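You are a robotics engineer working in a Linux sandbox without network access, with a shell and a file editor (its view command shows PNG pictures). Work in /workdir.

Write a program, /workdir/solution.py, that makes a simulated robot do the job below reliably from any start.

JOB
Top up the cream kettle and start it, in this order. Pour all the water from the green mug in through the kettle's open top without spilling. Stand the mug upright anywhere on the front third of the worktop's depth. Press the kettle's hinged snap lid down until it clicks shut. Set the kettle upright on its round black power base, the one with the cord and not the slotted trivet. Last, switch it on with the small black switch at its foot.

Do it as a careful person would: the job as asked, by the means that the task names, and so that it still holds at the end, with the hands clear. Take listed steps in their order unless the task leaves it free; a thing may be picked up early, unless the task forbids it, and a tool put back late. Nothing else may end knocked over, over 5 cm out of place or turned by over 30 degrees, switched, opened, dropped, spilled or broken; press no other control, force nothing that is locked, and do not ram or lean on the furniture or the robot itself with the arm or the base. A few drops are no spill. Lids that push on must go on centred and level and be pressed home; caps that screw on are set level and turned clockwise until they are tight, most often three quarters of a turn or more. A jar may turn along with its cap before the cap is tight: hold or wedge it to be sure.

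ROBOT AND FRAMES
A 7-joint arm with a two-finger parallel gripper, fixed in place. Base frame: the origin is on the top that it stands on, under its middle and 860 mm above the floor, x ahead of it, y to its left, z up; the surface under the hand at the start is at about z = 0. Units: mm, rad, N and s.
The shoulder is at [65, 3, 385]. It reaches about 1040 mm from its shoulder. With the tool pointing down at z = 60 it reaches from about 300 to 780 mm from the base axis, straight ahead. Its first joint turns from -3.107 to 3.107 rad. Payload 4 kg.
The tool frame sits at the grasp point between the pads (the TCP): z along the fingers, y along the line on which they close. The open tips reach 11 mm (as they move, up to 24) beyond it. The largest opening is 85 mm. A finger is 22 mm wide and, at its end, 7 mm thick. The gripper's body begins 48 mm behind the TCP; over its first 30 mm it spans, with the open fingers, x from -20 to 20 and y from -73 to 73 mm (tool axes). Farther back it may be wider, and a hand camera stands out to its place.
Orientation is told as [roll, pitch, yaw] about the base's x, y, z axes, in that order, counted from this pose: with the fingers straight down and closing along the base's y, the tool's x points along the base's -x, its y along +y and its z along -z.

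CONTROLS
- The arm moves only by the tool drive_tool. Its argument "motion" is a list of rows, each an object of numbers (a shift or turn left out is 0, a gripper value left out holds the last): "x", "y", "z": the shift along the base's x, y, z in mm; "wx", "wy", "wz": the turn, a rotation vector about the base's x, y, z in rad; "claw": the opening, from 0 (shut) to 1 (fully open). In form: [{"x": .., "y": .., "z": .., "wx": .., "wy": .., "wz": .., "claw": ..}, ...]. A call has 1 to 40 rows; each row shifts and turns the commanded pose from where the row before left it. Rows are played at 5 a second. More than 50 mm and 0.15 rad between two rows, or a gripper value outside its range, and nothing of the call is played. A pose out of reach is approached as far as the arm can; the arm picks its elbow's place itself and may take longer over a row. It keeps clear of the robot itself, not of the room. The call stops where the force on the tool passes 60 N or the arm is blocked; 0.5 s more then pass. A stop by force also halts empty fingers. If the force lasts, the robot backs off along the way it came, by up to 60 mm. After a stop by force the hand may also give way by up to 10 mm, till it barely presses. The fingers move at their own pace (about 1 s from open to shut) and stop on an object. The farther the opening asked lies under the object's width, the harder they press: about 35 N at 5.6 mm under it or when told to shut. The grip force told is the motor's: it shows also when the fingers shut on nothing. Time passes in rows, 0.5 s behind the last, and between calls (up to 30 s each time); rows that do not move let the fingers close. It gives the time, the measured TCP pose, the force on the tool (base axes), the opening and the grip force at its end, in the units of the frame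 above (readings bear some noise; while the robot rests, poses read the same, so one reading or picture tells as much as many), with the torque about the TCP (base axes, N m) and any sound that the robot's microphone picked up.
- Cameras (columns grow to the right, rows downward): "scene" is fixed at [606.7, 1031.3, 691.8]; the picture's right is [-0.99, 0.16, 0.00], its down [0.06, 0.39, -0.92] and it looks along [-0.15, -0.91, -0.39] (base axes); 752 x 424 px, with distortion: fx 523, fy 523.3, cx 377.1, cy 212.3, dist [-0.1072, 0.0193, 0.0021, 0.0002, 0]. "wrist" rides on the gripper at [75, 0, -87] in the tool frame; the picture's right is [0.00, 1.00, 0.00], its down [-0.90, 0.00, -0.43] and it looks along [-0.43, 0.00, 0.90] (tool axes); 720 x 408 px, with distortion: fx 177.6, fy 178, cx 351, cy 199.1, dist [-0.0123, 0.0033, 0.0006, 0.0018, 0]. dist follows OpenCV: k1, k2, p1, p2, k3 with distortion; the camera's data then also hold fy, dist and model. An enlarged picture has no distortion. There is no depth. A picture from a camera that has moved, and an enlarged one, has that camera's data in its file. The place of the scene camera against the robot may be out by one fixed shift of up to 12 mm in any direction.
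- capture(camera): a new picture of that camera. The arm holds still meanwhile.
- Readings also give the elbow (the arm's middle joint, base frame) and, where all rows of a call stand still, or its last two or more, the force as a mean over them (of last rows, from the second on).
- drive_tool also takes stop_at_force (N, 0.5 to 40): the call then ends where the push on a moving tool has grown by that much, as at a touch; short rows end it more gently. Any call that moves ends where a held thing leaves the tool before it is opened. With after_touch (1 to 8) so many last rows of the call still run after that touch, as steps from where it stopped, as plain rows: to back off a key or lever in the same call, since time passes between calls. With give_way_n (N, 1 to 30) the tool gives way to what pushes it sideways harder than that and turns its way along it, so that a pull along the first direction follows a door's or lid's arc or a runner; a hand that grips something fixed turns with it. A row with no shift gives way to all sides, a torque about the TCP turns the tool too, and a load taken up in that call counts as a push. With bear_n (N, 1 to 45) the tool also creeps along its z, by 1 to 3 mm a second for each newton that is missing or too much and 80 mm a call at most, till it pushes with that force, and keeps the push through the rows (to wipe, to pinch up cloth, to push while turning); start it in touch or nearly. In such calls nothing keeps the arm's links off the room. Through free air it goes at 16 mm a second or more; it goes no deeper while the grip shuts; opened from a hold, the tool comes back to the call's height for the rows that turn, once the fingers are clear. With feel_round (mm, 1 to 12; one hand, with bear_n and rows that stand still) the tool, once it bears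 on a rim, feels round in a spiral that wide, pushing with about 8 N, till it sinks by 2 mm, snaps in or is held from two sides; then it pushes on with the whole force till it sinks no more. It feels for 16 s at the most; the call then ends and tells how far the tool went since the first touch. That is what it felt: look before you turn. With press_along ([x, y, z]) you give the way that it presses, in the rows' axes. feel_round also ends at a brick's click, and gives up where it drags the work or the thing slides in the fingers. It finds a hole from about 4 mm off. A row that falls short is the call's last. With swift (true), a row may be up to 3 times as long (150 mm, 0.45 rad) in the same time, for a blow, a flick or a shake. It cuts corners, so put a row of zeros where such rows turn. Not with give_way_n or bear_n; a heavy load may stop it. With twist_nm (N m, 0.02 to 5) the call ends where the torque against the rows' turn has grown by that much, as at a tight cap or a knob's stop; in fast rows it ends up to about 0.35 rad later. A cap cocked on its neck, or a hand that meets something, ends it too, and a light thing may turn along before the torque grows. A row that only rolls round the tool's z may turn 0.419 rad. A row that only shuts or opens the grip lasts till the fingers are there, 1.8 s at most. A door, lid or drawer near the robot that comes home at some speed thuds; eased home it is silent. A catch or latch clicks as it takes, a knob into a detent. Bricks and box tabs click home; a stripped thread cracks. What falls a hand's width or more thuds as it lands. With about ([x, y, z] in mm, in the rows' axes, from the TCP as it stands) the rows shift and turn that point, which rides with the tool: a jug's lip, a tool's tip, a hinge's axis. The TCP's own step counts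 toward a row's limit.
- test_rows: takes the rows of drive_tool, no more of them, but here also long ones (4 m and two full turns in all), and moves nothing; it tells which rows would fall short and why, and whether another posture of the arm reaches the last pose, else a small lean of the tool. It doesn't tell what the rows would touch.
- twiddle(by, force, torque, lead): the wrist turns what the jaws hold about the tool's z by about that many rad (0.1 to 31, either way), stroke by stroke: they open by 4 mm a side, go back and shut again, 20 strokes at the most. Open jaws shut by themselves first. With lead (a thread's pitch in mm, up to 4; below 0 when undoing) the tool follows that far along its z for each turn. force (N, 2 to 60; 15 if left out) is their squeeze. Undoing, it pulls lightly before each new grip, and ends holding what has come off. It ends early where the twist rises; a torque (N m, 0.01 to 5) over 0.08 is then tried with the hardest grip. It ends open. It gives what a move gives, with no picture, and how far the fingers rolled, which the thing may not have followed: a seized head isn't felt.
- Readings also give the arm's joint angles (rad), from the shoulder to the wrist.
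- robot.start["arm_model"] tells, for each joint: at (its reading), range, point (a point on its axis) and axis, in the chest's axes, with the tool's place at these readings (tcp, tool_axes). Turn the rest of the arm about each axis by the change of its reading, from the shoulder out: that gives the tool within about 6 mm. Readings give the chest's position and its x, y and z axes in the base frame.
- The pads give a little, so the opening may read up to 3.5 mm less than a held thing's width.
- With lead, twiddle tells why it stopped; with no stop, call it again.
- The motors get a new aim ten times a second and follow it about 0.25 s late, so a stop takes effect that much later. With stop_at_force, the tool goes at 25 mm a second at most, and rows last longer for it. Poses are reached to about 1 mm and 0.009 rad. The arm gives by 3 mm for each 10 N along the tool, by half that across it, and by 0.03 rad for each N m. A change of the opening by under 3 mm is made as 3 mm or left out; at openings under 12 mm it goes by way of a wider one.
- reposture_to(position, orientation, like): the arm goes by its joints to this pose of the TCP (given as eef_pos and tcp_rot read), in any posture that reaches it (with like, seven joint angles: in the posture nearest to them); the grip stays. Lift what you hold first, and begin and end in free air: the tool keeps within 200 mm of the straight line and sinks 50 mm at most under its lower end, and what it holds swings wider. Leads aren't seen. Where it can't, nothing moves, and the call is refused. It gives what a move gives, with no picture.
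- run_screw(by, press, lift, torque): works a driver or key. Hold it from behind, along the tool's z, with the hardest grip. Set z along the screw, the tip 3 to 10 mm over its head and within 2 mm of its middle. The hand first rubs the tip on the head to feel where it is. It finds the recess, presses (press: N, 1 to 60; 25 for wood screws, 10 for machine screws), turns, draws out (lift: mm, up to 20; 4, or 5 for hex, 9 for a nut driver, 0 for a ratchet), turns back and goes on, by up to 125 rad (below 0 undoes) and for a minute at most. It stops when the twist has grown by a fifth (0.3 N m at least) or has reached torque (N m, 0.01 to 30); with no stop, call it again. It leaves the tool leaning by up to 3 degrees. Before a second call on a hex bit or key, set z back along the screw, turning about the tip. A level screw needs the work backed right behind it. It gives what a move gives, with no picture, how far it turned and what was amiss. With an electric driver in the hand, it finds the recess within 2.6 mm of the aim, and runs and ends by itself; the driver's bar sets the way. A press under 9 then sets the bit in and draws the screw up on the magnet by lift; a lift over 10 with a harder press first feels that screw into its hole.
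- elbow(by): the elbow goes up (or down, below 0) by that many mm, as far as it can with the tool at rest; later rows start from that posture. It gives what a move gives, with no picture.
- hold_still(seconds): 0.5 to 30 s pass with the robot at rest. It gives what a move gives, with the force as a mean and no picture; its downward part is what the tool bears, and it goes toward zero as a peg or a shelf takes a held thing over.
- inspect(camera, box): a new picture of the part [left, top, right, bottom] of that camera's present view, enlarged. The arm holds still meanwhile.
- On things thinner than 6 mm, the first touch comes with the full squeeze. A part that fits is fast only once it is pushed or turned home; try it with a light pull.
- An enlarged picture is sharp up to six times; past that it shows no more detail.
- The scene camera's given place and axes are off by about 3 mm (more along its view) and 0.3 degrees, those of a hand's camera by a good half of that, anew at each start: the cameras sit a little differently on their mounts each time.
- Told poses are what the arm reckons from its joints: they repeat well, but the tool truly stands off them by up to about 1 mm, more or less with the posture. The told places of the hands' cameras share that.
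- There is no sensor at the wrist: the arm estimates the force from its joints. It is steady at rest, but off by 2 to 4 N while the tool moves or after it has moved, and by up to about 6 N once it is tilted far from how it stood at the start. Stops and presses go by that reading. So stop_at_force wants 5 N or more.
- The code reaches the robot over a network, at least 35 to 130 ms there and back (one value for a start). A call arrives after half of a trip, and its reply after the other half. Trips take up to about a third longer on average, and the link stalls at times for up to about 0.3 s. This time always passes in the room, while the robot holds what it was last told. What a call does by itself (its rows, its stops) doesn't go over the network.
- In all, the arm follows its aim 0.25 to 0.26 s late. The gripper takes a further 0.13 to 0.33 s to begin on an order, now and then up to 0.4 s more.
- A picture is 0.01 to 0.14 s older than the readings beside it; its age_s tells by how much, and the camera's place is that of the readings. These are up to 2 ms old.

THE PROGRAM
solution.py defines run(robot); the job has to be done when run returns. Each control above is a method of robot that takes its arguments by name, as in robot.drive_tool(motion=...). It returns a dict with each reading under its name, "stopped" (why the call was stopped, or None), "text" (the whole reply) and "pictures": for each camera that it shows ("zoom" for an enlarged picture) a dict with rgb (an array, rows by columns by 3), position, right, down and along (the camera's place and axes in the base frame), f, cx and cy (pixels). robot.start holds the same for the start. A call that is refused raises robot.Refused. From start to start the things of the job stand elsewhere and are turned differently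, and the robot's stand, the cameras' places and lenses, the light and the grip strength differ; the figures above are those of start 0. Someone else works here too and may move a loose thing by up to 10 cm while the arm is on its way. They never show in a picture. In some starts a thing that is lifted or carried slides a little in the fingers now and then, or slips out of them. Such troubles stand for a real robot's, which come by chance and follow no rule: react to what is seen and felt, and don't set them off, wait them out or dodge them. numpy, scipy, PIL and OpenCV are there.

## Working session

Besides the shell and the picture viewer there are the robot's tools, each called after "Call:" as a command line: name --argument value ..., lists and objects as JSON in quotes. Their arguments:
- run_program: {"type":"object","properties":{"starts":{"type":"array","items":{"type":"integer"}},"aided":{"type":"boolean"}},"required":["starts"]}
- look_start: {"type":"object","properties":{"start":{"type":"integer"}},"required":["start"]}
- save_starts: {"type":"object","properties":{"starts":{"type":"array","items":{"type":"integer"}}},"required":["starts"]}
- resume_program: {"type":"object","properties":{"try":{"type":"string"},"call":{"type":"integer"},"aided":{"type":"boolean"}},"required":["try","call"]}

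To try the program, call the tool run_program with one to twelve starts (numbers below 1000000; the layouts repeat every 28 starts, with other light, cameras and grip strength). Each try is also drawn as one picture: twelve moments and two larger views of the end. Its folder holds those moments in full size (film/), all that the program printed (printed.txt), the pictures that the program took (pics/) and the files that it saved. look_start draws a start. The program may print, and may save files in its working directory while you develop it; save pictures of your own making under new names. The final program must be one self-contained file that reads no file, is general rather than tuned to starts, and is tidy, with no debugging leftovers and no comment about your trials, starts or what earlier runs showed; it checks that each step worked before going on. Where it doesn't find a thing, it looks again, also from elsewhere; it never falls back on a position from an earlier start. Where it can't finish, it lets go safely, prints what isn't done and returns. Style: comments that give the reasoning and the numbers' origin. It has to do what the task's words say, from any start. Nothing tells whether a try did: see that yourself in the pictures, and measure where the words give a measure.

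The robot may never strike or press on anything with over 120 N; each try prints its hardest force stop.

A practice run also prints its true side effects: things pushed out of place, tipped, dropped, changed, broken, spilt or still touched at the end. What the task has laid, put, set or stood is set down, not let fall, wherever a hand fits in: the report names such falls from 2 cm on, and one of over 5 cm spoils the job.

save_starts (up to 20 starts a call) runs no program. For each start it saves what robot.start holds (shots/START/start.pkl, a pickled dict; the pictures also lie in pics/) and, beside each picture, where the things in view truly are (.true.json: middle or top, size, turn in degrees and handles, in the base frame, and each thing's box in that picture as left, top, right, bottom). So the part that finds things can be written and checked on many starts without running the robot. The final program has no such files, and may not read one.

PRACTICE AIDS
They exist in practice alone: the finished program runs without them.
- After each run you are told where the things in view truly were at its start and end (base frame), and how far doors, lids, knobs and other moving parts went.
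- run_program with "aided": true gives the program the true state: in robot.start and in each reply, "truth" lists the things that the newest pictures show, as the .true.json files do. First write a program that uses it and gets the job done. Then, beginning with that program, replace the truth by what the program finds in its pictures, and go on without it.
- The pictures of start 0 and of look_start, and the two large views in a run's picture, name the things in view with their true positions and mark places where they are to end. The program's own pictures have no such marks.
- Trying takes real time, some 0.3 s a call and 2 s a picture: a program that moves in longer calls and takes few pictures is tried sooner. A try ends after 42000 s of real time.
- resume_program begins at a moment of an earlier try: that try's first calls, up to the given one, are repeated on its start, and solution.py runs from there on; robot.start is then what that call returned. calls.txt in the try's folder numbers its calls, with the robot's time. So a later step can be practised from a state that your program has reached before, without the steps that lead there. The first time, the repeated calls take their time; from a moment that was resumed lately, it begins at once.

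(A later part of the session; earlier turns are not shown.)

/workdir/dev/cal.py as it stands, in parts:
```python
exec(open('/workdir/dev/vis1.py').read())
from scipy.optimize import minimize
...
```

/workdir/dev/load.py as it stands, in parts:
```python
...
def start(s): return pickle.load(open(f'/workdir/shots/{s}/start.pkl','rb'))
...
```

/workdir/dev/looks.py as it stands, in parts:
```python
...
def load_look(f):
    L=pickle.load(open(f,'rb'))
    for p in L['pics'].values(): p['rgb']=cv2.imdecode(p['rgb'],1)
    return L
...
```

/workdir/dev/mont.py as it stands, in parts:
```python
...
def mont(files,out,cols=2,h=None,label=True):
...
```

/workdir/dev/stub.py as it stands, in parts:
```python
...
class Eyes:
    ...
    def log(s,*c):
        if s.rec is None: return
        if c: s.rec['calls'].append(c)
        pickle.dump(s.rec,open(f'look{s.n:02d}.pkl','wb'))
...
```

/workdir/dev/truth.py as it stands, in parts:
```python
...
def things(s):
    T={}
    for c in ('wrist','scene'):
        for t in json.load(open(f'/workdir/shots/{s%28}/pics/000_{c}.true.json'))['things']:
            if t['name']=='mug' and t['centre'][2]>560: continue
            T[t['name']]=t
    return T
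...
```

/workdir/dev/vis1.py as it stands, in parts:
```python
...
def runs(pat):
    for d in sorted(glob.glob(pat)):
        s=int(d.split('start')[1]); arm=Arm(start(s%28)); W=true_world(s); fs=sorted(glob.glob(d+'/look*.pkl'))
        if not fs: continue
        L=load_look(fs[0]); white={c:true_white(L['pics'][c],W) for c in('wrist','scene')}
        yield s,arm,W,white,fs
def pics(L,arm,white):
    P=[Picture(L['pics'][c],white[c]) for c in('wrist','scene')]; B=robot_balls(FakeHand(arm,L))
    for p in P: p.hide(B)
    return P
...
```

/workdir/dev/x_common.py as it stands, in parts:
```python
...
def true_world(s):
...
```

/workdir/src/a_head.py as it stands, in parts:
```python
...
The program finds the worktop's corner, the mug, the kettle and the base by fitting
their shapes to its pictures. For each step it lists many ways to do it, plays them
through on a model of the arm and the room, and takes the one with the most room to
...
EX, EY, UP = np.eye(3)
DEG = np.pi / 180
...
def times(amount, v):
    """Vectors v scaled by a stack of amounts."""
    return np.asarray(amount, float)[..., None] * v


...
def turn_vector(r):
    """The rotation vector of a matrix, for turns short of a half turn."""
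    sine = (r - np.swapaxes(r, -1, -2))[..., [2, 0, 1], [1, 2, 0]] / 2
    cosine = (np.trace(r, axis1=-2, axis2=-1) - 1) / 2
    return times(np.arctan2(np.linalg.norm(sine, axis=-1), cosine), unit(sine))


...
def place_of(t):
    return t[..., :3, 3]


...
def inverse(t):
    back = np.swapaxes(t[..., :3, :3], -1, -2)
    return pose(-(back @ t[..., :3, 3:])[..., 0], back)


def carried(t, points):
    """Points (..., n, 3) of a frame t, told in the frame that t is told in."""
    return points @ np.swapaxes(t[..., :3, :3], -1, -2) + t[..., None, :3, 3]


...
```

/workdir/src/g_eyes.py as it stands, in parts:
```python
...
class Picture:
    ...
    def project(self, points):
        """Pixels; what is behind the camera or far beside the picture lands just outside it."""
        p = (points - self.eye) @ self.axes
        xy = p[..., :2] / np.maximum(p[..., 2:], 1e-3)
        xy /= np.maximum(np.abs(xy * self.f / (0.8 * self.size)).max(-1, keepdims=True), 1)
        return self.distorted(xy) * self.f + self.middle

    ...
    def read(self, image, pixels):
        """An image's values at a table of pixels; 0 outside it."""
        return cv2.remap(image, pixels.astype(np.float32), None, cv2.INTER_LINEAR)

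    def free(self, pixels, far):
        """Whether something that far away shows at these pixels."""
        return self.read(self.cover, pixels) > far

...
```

View /tmp/a.png

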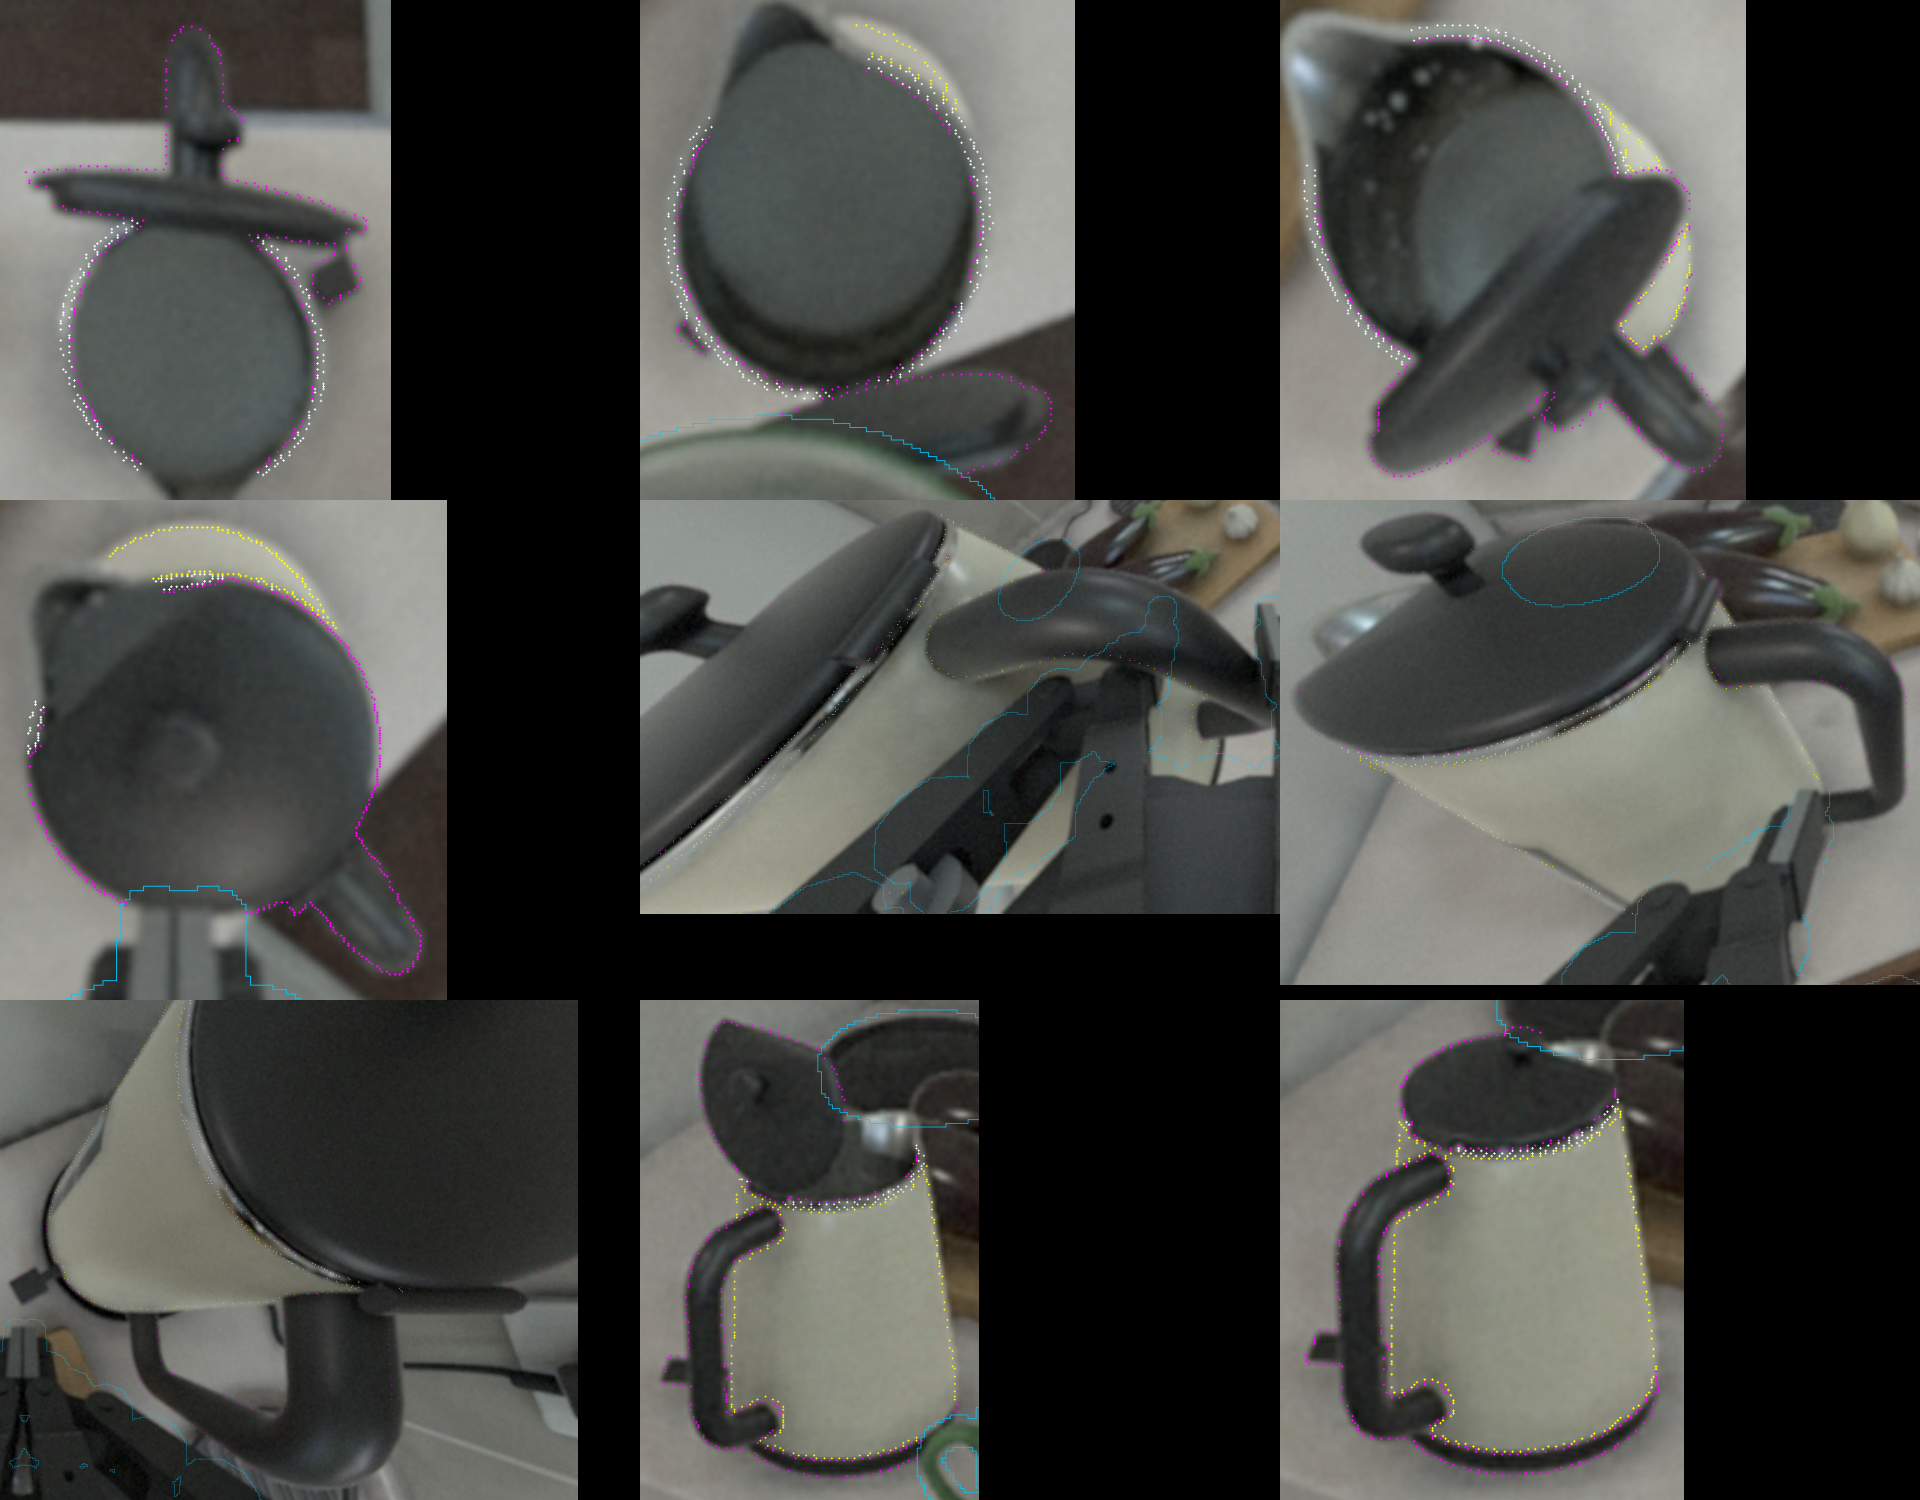

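```bash
cd /workdir && export OMP_NUM_THREADS=1 OPENBLAS_NUM_THREADS=1 && cat > dev/v8.py <<'E'
exec(open('/workdir/dev/vis1.py').read())
ims=[]
for s in map(int,sys.argv[2:]):
    st=start(s); W=true_world(s)
    P=Picture(st['pictures'][sys.argv[1]],128); im=(255*(P.rgb[:,:,::-1]/255.)**.8).astype(np.uint8).copy()
    for a,b in (([0,0,0],[-1500,0,0]),([0,0,0],[0,-750,0]),([20,0,-860],[20,1500,-860])):
        for p in P.project(carried(W.room,np.linspace(a,b,30))): cv2.circle(im,tuple(np.rint(p).astype(int)),1,(0,0,255),-1)
    cv2.putText(im,str(s),(5,22),0,.8,(0,255,255),2); ims.append(im)
mont.mont(ims,'/tmp/a.png',4,270)
E
python dev/v8.py scene $(seq 0 27)
```

```text
(no output)
```

View /tmp/a.png

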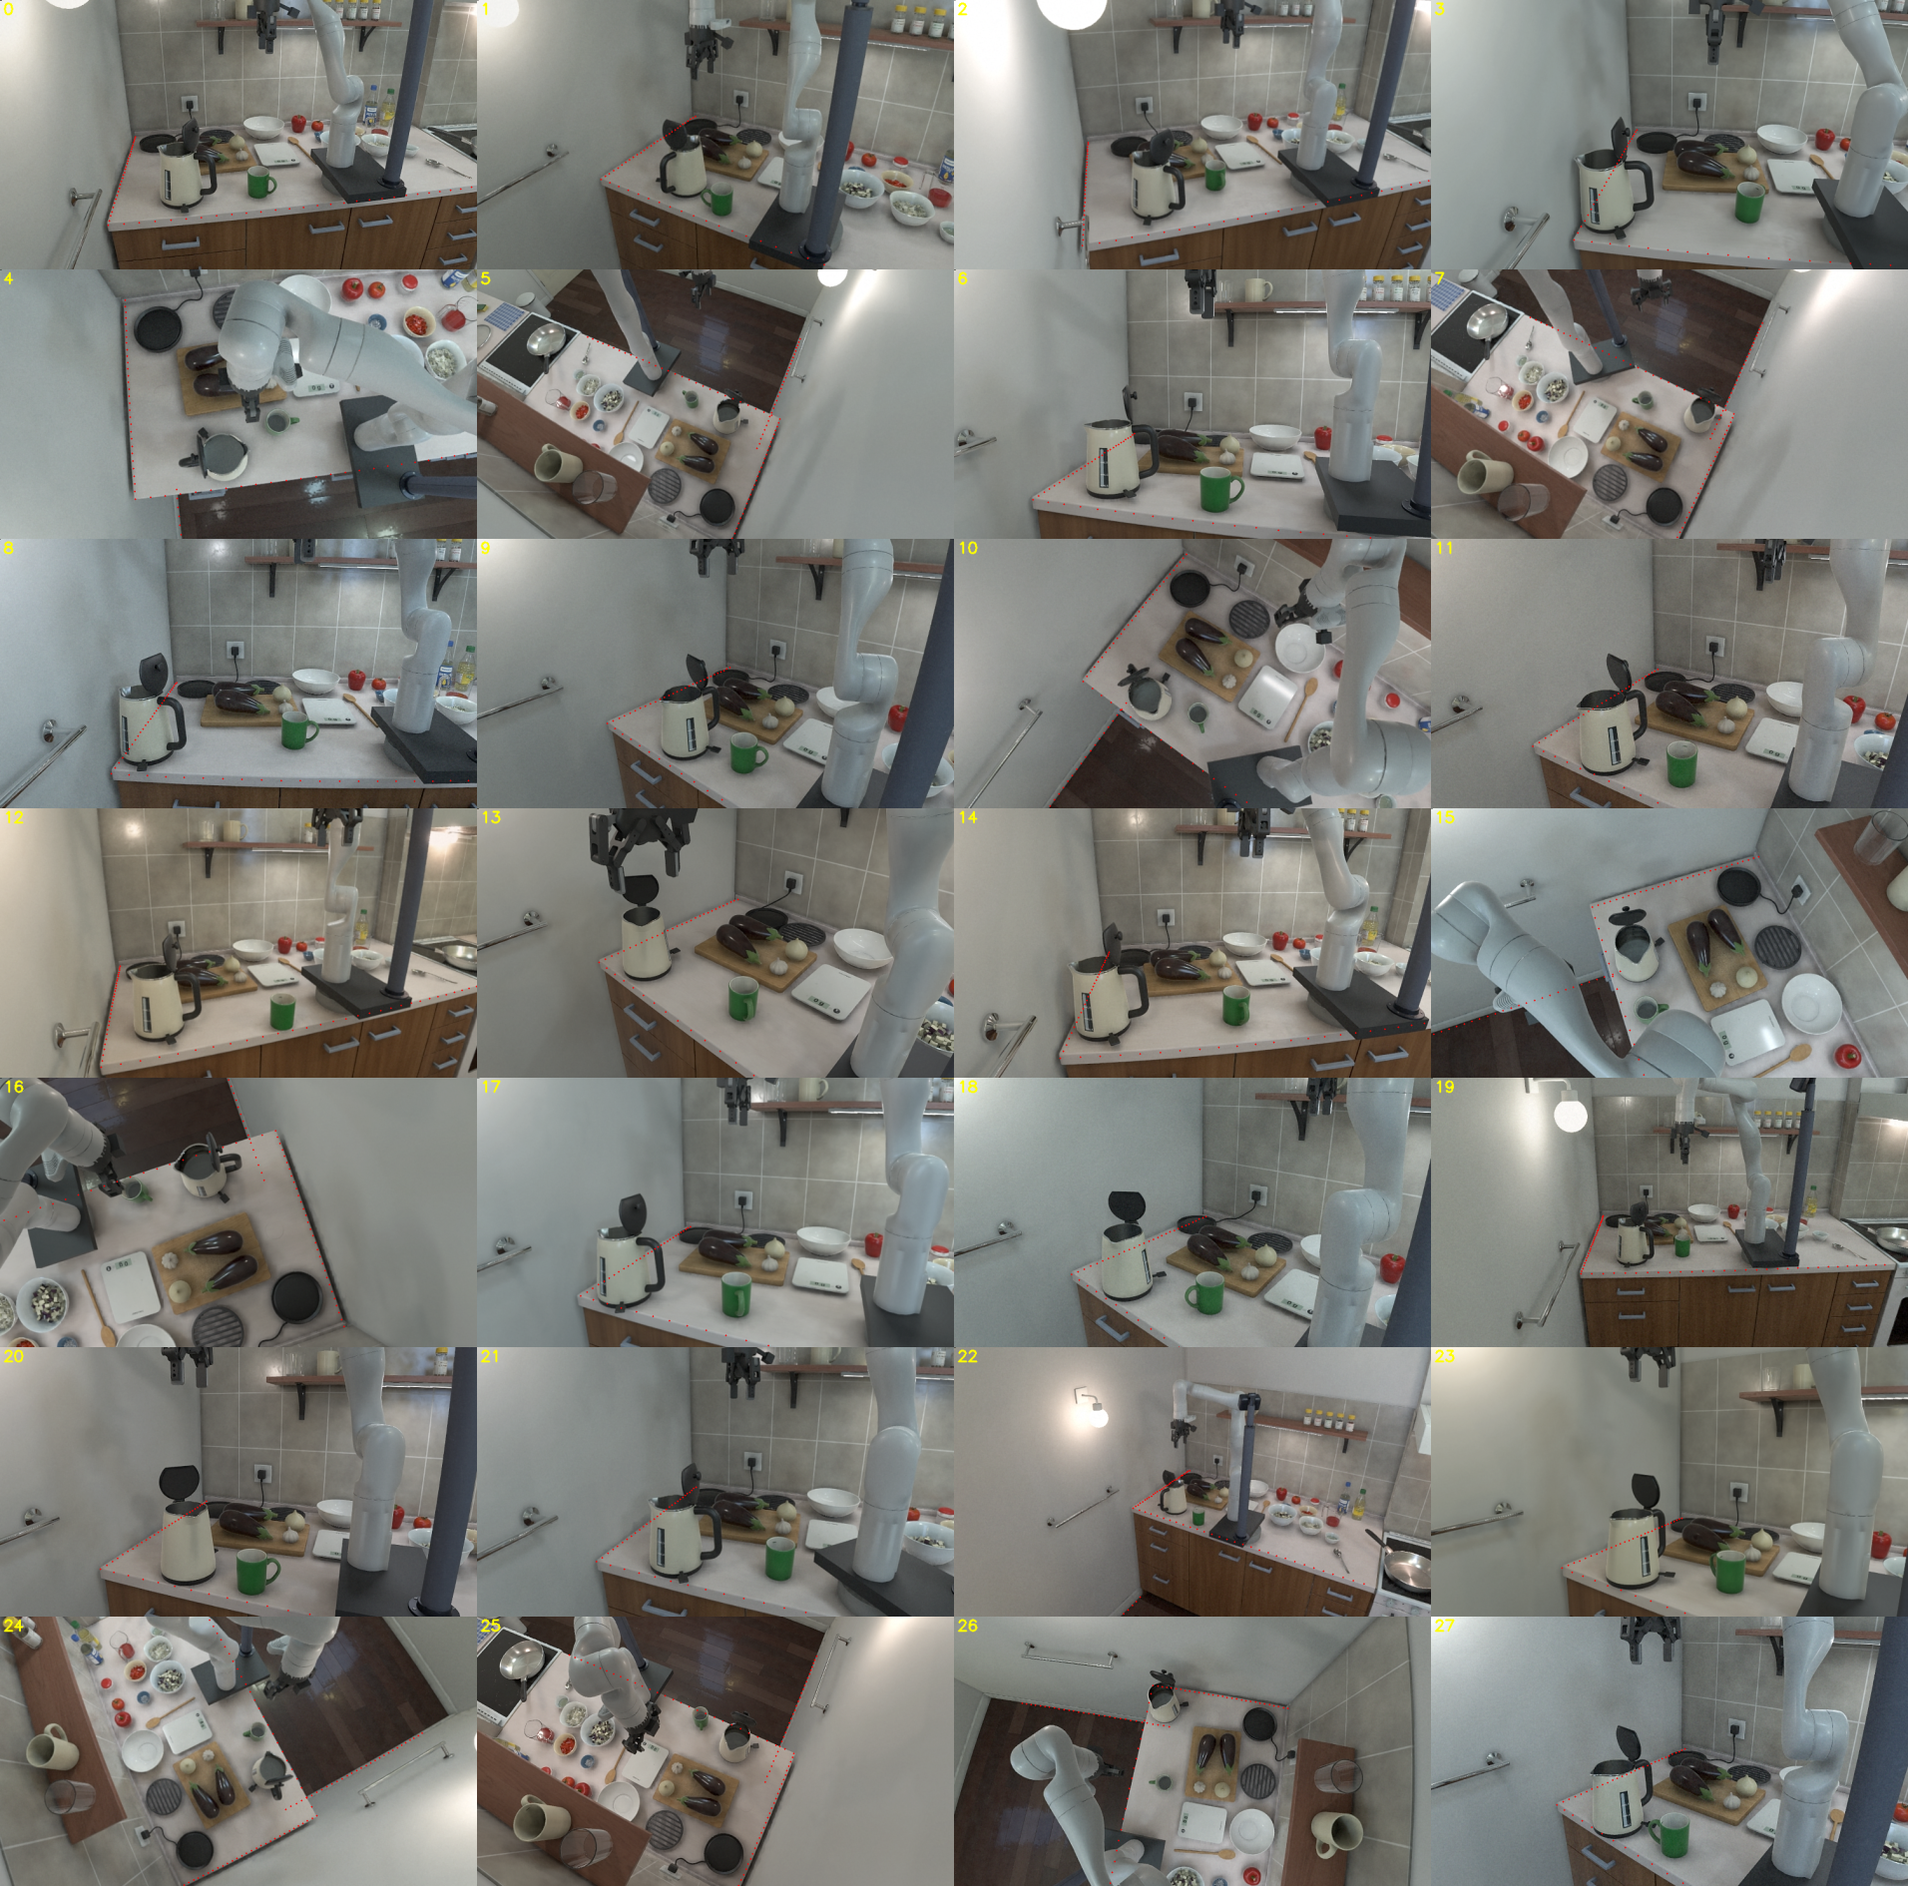

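```bash
cd /workdir && export OMP_NUM_THREADS=1 OPENBLAS_NUM_THREADS=1 && python dev/v8.py wrist $(seq 0 27); python - <<'E'
exec(open('/workdir/dev/vis1.py').read())
for s in range(28):
    st=start(s); W=true_world(s); print(s,st['eef_pos'],np.round(st['tcp_rot'],2),place_of(inverse(W.room)).round()[:2],end=' | ' if s%2==0 else '\n')
E
```

```text
0 [370.5, 66.3, 540.4] [ 0.  0. -0.] [-898. -102.] | 1 [375.5, 28.1, 496.7] [ 0. -0. -0.] [-848. -102.]
2 [368.1, -78.4, 552.0] [0. 0. 0.] [-898. -102.] | 3 [453.0, 15.1, 477.5] [ 0. -0. -0.] [-798. -102.]
4 [447.6, -104.9, 474.0] [0. 0. 0.] [-848. -102.] | 5 [310.6, 212.3, 561.6] [ 0.  0. -0.] [-848. -102.]
6 [375.9, 266.0, 472.9] [ 0. -0. -0.] [-898. -102.] | 7 [140.0, 349.1, 524.7] [0. 0. 0.] [-848. -102.]
8 [422.3, 208.2, 536.0] [0. 0. 0.] [-898. -102.] | 9 [370.9, 63.7, 563.7] [ 0.  0. -0.] [-898. -102.]
10 [455.3, -61.8, 488.3] [ 0.  0. -0.] [-848. -102.] | 11 [252.7, -278.2, 498.7] [ 0.  0. -0.] [-848. -102.]
12 [288.9, 240.5, 557.9] [0. 0. 0.] [-848. -102.] | 13 [379.6, 259.4, 472.7] [0. 0. 0.] [-948. -102.]
14 [369.8, 69.9, 482.2] [ 0.  0. -0.] [-848. -102.] | 15 [419.6, 210.0, 485.6] [0. 0. 0.] [-898. -102.]
16 [374.4, -32.8, 496.2] [0. 0. 0.] [-848. -102.] | 17 [455.4, -64.5, 492.7] [0. 0. 0.] [-898. -102.]
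18 [244.3, -285.7, 537.2] [0. 0. 0.] [-898. -102.] | 19 [426.5, 171.5, 534.7] [ 0.  0. -0.] [-898. -102.]
20 [402.6, 221.6, 511.5] [0. 0. 0.] [-798. -102.] | 21 [217.8, -360.3, 478.2] [ 0.  0. -0.] [-797. -102.]
22 [341.2, 156.3, 565.1] [ 0.  0. -0.] [-798. -102.] | 23 [416.7, 194.0, 527.2] [ 0. -0.  0.] [-848. -102.]
24 [371.3, 66.1, 547.1] [ 0. -0. -0.] [-848. -102.] | 25 [384.2, -252.5, 505.0] [0. 0. 0.] [-898. -102.]
26 [371.3, 61.8, 481.3] [ 0.  0. -0.] [-898. -102.] | 27 [362.8, 101.1, 509.6] [ 0.  0. -0.] [-848. -102.]
```

View /tmp/a.png

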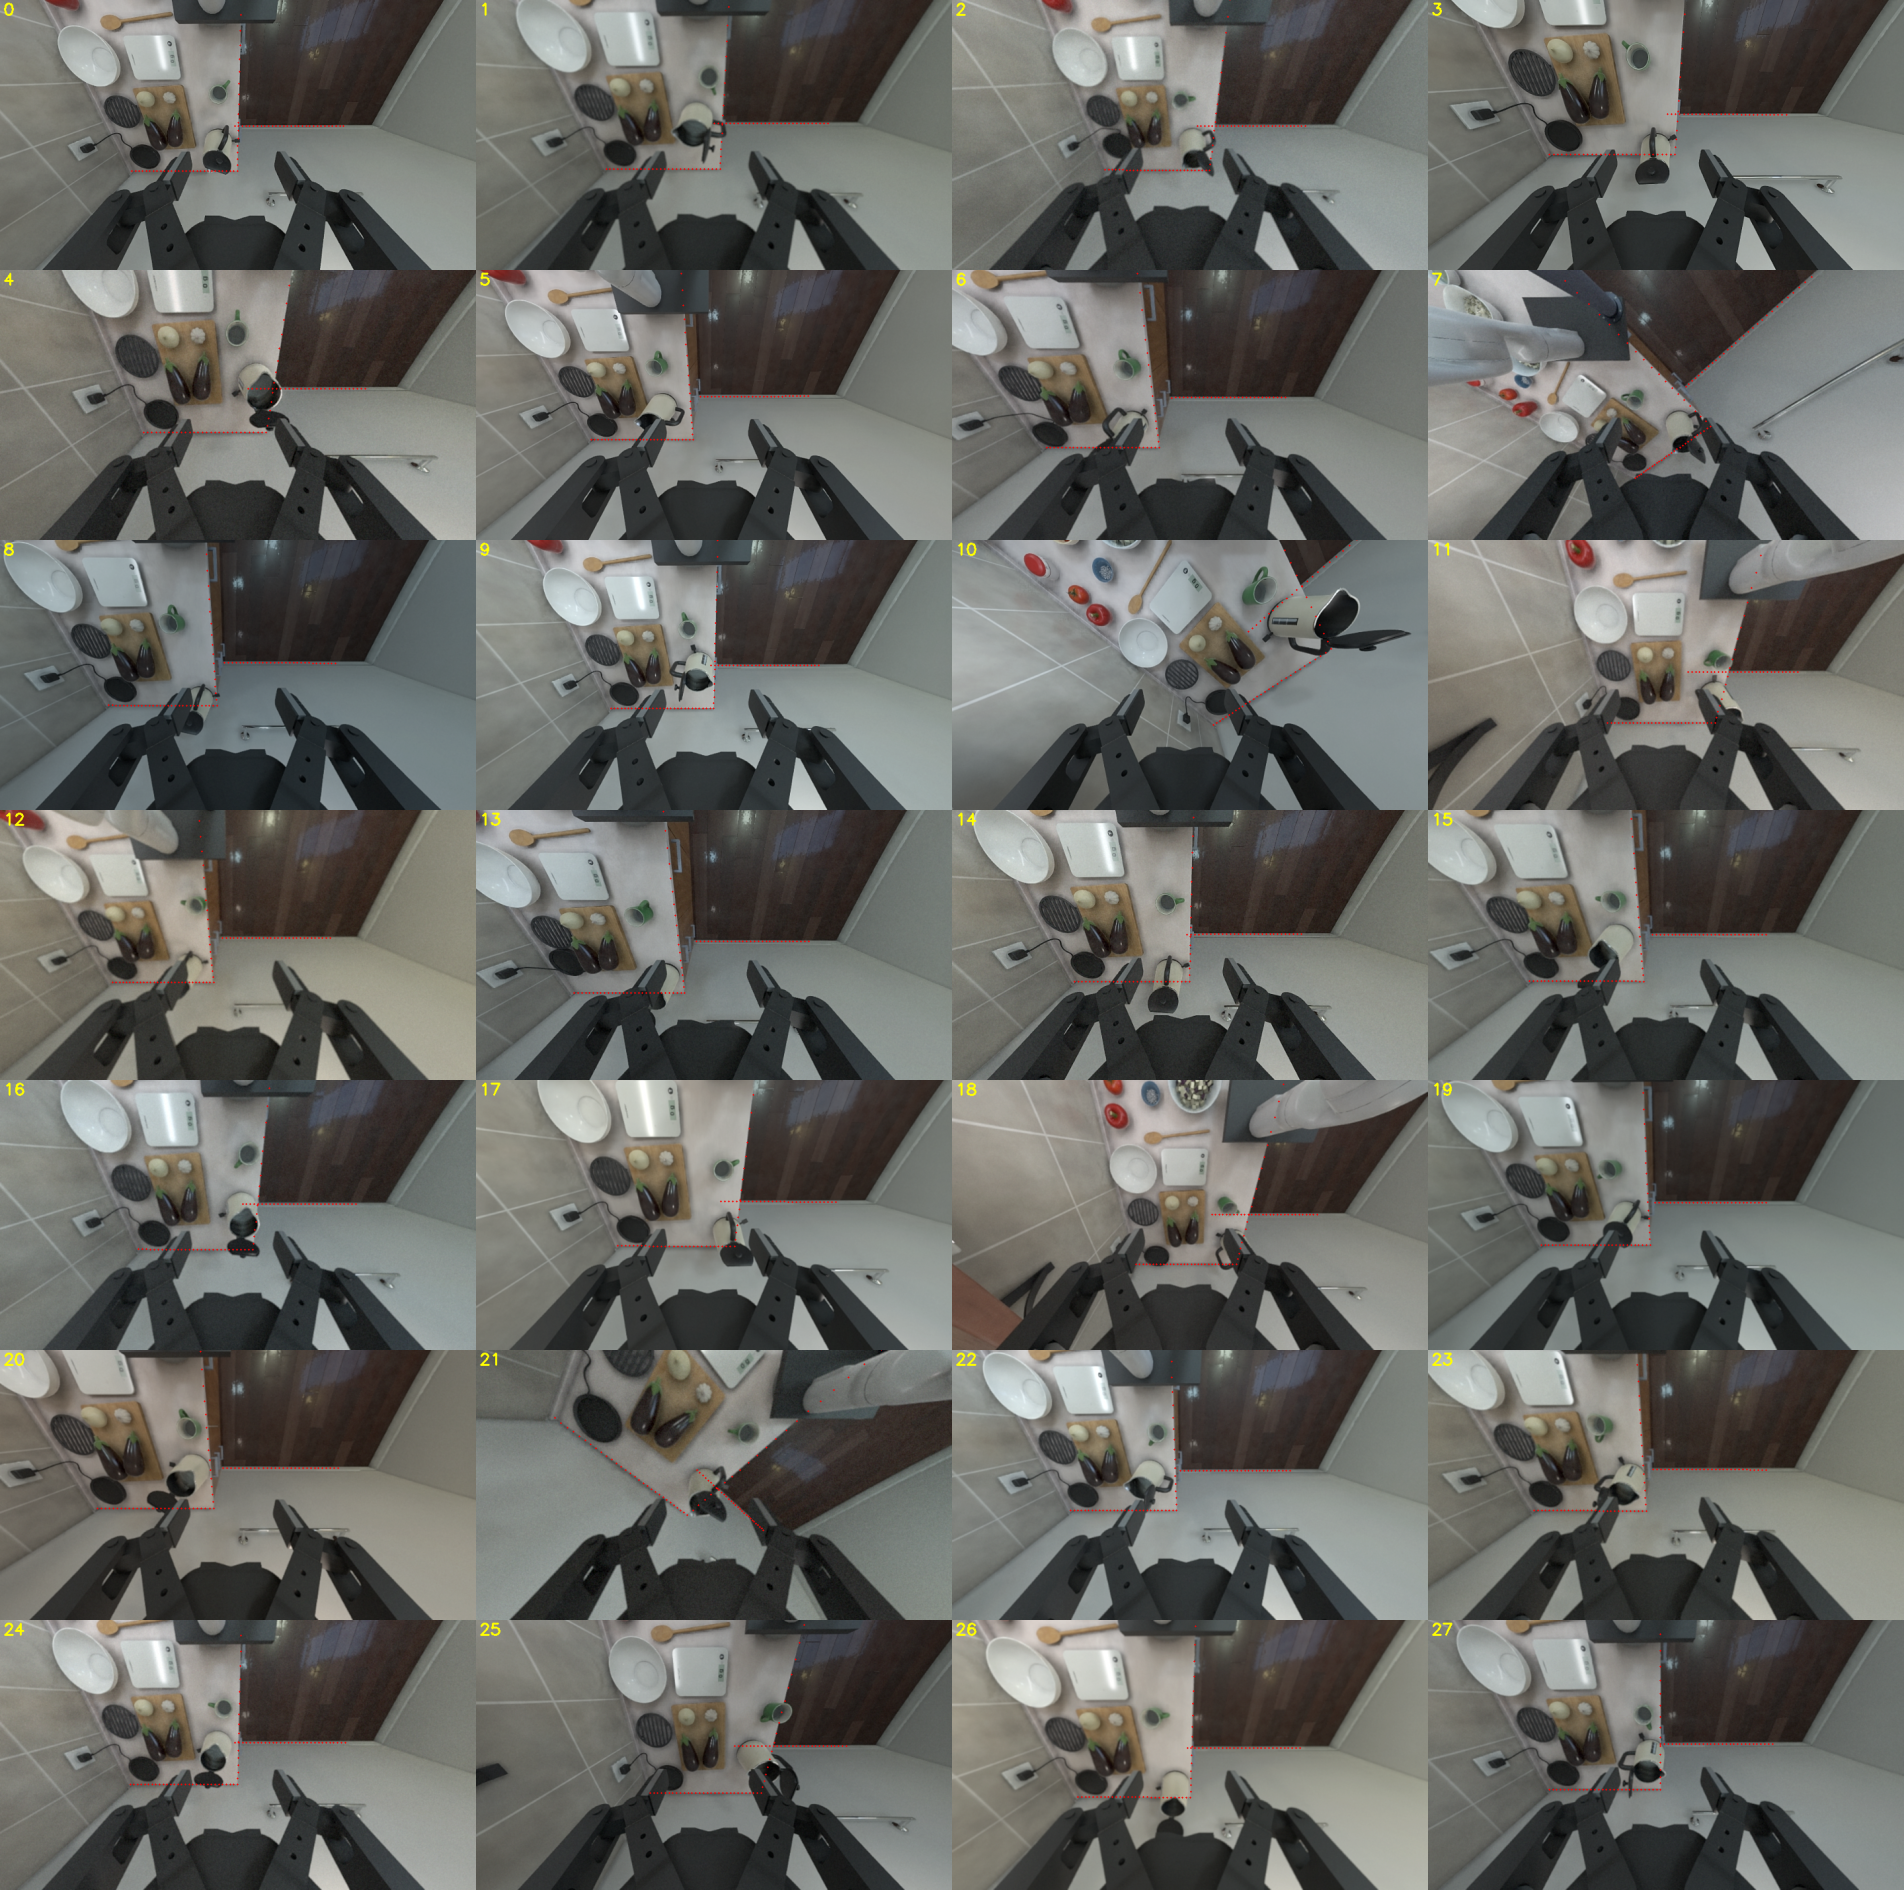

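```bash
cd /workdir && export OMP_NUM_THREADS=1 OPENBLAS_NUM_THREADS=1 && cat > dev/v9.py <<'E'
exec(open('/workdir/dev/vis1.py').read())
def prof(P,room,a,b,ax,rng):
    line=np.linspace(a,b,60); pts=carried(room,(line[:,None]+times(rng,ax)).reshape(-1,3)).reshape(60,len(rng),3)
    px=P.project(pts); g=np.log(P.read(P.rgb.astype(np.float32).mean(2),px)+8); fr=P.free(px,np.linalg.norm(pts-P.eye,axis=-1)).all(1)
    d=-ndimage.gaussian_filter1d(g,2,1,1)[fr]
    if len(d)<5: return '   --     '
    m=np.tanh(d*20).mean(0); i=m.argmax(); return '%4.0f %.2f %2d'%(rng[i],m[i],len(d))
for s,arm,W,white,fs in runs('runs/019_*'):
    P=pics(load_look(fs[0]),arm,white); r=np.arange(-40,41,1.)
    print(s,' | '.join(' ; '.join([prof(p,W.room,[0,-700,0],[0,-10,0],EX,r),prof(p,W.room,[0,100,-860],[0,1200,-860],-EX,r-20),prof(p,W.room,[-700,0,0],[-20,0,0],EY,r),prof(p,W.room,[-700,0,-38],[-20,0,-38],EY,r)])+' y%4.0f'%carried(inverse(W.room),p.eye[None])[0,1] for p in P))
E
python dev/v9.py
```

```text
1    0 0.62 60 ;   -3 0.62 22 ;    1 0.75 60 ;    9 0.76 60 y-122 |   10 0.26 60 ;    --      ;   27 0.95 57 ;   -8 0.99 56 y 766
10   -2 0.82 60 ;   -3 0.78 22 ;   -1 0.87 52 ;    7 0.88 54 y-123 |    9 0.94 43 ;  -16 0.98 42 ;   -3 0.94 51 ;    0 0.94 51 y -81
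13   -7 0.61 60 ;   -2 0.72 22 ;    1 0.59 60 ;    9 0.60 60 y-122 |   10 0.28 60 ;    --      ;   15 0.93 54 ;   -8 0.99 51 y 413
2   -3 0.67 60 ;    2 0.56 22 ;    3 0.70 60 ;   11 0.70 60 y-122 |    5 0.95 60 ;    --      ;   29 0.99 60 ;  -12 0.99 60 y 836
21   -4 0.64 60 ;    2 0.47 22 ;    1 0.65 58 ;   12 0.64 60 y-122 |    6 0.26 60 ;    --      ;   33 0.95 46 ;   -9 1.00 35 y 614
235    0 0.74 60 ;   -2 0.34 22 ;    9 0.68 60 ;   17 0.69 60 y-121 |    4 0.98 51 ;    --      ;   34 1.00 28 ;   -5 1.00 18 y 567
319    6 0.76 60 ;  -15 0.46 22 ;    4 0.65 60 ;    9 0.68 60 y-122 |    1 0.34 60 ;    --      ;   22 0.92 31 ;   -8 0.99 23 y 536
4    3 0.74 60 ;   -6 0.64 22 ;    7 0.84 60 ;   15 0.84 60 y-122 |    6 0.99 60 ;  -15 0.98 10 ;    1 0.97 60 ;    2 0.97 60 y -38
5   -5 0.82 60 ;    0 0.65 22 ;    5 0.86 60 ;   13 0.86 60 y-122 |   -1 0.96 58 ;   -1 0.69 60 ;    4 0.77 42 ;   22 0.78 48 y-531
6   -2 0.68 60 ;   -5 0.67 22 ;    2 0.89 60 ;    9 0.90 60 y-123 |   12 0.27 60 ;    --      ;   -7 0.46 57 ;  -15 1.00 32 y 730
7    0 0.47 60 ;   -6 0.66 22 ;    1 0.81 52 ;    9 0.83 54 y-124 |    8 0.95 58 ;  -15 0.74 60 ;    2 0.72 32 ;   17 0.70 33 y-438
8   -1 0.68 60 ;   -3 0.70 22 ;    5 0.86 60 ;   13 0.87 60 y-122 |    8 0.22 60 ;    --      ;   27 1.00 60 ;  -19 1.00 60 y 658
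```

```bash
cd /workdir && export OMP_NUM_THREADS=1 OPENBLAS_NUM_THREADS=1 && cat > dev/v10.py <<'E'
exec(open('/workdir/dev/vis1.py').read())
lids=set()
for d in sorted(glob.glob('runs/01[6-9]*')):
    for f in sorted(glob.glob(d+'/look*.pkl')):
        L=pickle.load(open(f,'rb'))
        if 'kettle lid' in L['T']: lids.add(round(L['T']['kettle lid']['now']))
        for c in L['calls']:
            if c[0]=='in_hand' and c[3] is not None:
                g,t=inverse(L['tool'])@c[2],inverse(L['tool'])@c[3]; m=t@inverse(g); sh,tu=place_of(m),turn_vector(m[:3,:3])/DEG
                if np.linalg.norm(sh)>4 or np.linalg.norm(tu)>4: print(f[5:],c[1],'tool-frame shift',sh.round(),'turn',tu.round(),'w',L['width'])
print(lids, {round(TR.things(s)['kettle lid']['now']) for s in range(28) if 'kettle lid' in TR.things(s)})
E
python dev/v10.py
```

```text
016_start0/look19.pkl kettle tool-frame shift [-0.  4.  2.] turn [ -3.  -7. -11.] w 29.2
016_start0/look20.pkl kettle tool-frame shift [-3.  2.  2.] turn [-3. -7. -5.] w 32.9
016_start0/look21.pkl kettle tool-frame shift [-0. -0.  0.] turn [ 3. -6. -3.] w 33.1
016_start0/look22.pkl kettle tool-frame shift [1. 1. 1.] turn [ 2. -3. -2.] w 33.6
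016_start3/look19.pkl kettle tool-frame shift [-2.  5.  3.] turn [ -4.  -9. -14.] w 30.9
016_start3/look20.pkl kettle tool-frame shift [-1. -0.  0.] turn [ 0. -6. -5.] w 33.6
016_start3/look21.pkl kettle tool-frame shift [ 0. -0.  0.] turn [ 2. -5. -2.] w 34.0
018_start3/look06.pkl kettle tool-frame shift [-1.  4.  2.] turn [ 2. -4. -2.] w 30.4
019_start1/look18.pkl kettle tool-frame shift [-3.  7.  3.] turn [-10.  -1.   5.] w 37.9
019_start1/look19.pkl kettle tool-frame shift [-1. -0. -1.] turn [ 2. -5. -2.] w 39.2
019_start10/look20.pkl kettle tool-frame shift [-3. -0. -2.] turn [ 4.  2. -1.] w 36.0
019_start2/look18.pkl kettle tool-frame shift [-4.  6.  2.] turn [-8.  0.  5.] w 39.9
019_start2/look19.pkl kettle tool-frame shift [0. 1. 0.] turn [-1. -5. -0.] w 42.0
019_start21/look04.pkl mug tool-frame shift [-8.  0.  3.] turn [ 3. -1.  2.] w 76.6
019_start21/look05.pkl mug tool-frame shift [-0. -0. -1.] turn [-1.  4. -3.] w 76.6
019_start21/look16.pkl kettle tool-frame shift [-2.  3.  0.] turn [-2. -1. -0.] w 28.3
019_start235/look18.pkl kettle tool-frame shift [-2.  5.  1.] turn [-2. -2. -0.] w 28.5
019_start235/look19.pkl kettle tool-frame shift [-10.   3.   1.] turn [ 0. -1. -1.] w 28.8
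019_start235/look20.pkl kettle tool-frame shift [10. -1. -3.] turn [-3.  7.  3.] w 28.8
019_start235/look21.pkl kettle tool-frame shift [ 3. -1. -1.] turn [-4.  4.  1.] w 27.9
019_start235/look22.pkl kettle tool-frame shift [ 4. -1. -1.] turn [ 1. -1. -1.] w 27.9
019_start319/look18.pkl kettle tool-frame shift [-7. 10.  1.] turn [-8. -0.  3.] w 42.4
019_start319/look19.pkl kettle tool-frame shift [-1.  0.  0.] turn [ 1. -4. -1.] w 42.4
019_start5/look21.pkl kettle tool-frame shift [-5.  5.  1.] turn [-5. -2.  2.] w 34.8
019_start6/look11.pkl mug tool-frame shift [ 1. -1.  0.] turn [-3. -1. -2.] w 78.1
019_start6/look19.pkl kettle tool-frame shift [-6.  8.  1.] turn [-6. -1.  2.] w 40.5
019_start7/look21.pkl kettle tool-frame shift [-3.  6.  2.] turn [-7. -2.  4.] w 36.0
019_start7/look22.pkl kettle tool-frame shift [-11.   6.   3.] turn [ 0. -4. -0.] w 37.7
019_start7/look23.pkl kettle tool-frame shift [ 9. -4. -3.] turn [-6.  9.  4.] w 38.4
019_start7/look28.pkl kettle tool-frame shift [-4.  6.  1.] turn [-4. -0.  3.] w 36.7
019_start7/look31.pkl kettle tool-frame shift [-11.  10.  10.] turn [ 2. -4. -5.] w 36.7
019_start7/look36.pkl kettle tool-frame shift [-4.  5.  1.] turn [-1.  1.  4.] w 38.1
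019_start7/look37.pkl kettle tool-frame shift [-1.  1.  1.] turn [-4.  5.  2.] w 36.7
019_start8/look08.pkl mug tool-frame shift [-3. -1.  1.] turn [-4. -1.  1.] w 78.0
019_start8/look21.pkl kettle tool-frame shift [-12.   7.   4.] turn [-5. -3.  5.] w 31.6
019_start8/look22.pkl kettle tool-frame shift [-0. -2.  3.] turn [-3. -6. -2.] w 30.4
019_start8/look27.pkl kettle tool-frame shift [-2.  3.  0.] turn [-1. -2. -0.] w 28.8
019_start8/look28.pkl kettle tool-frame shift [-6.  2.  4.] turn [-0. -2. -0.] w 30.8
{0, 82, 3} {82}
```

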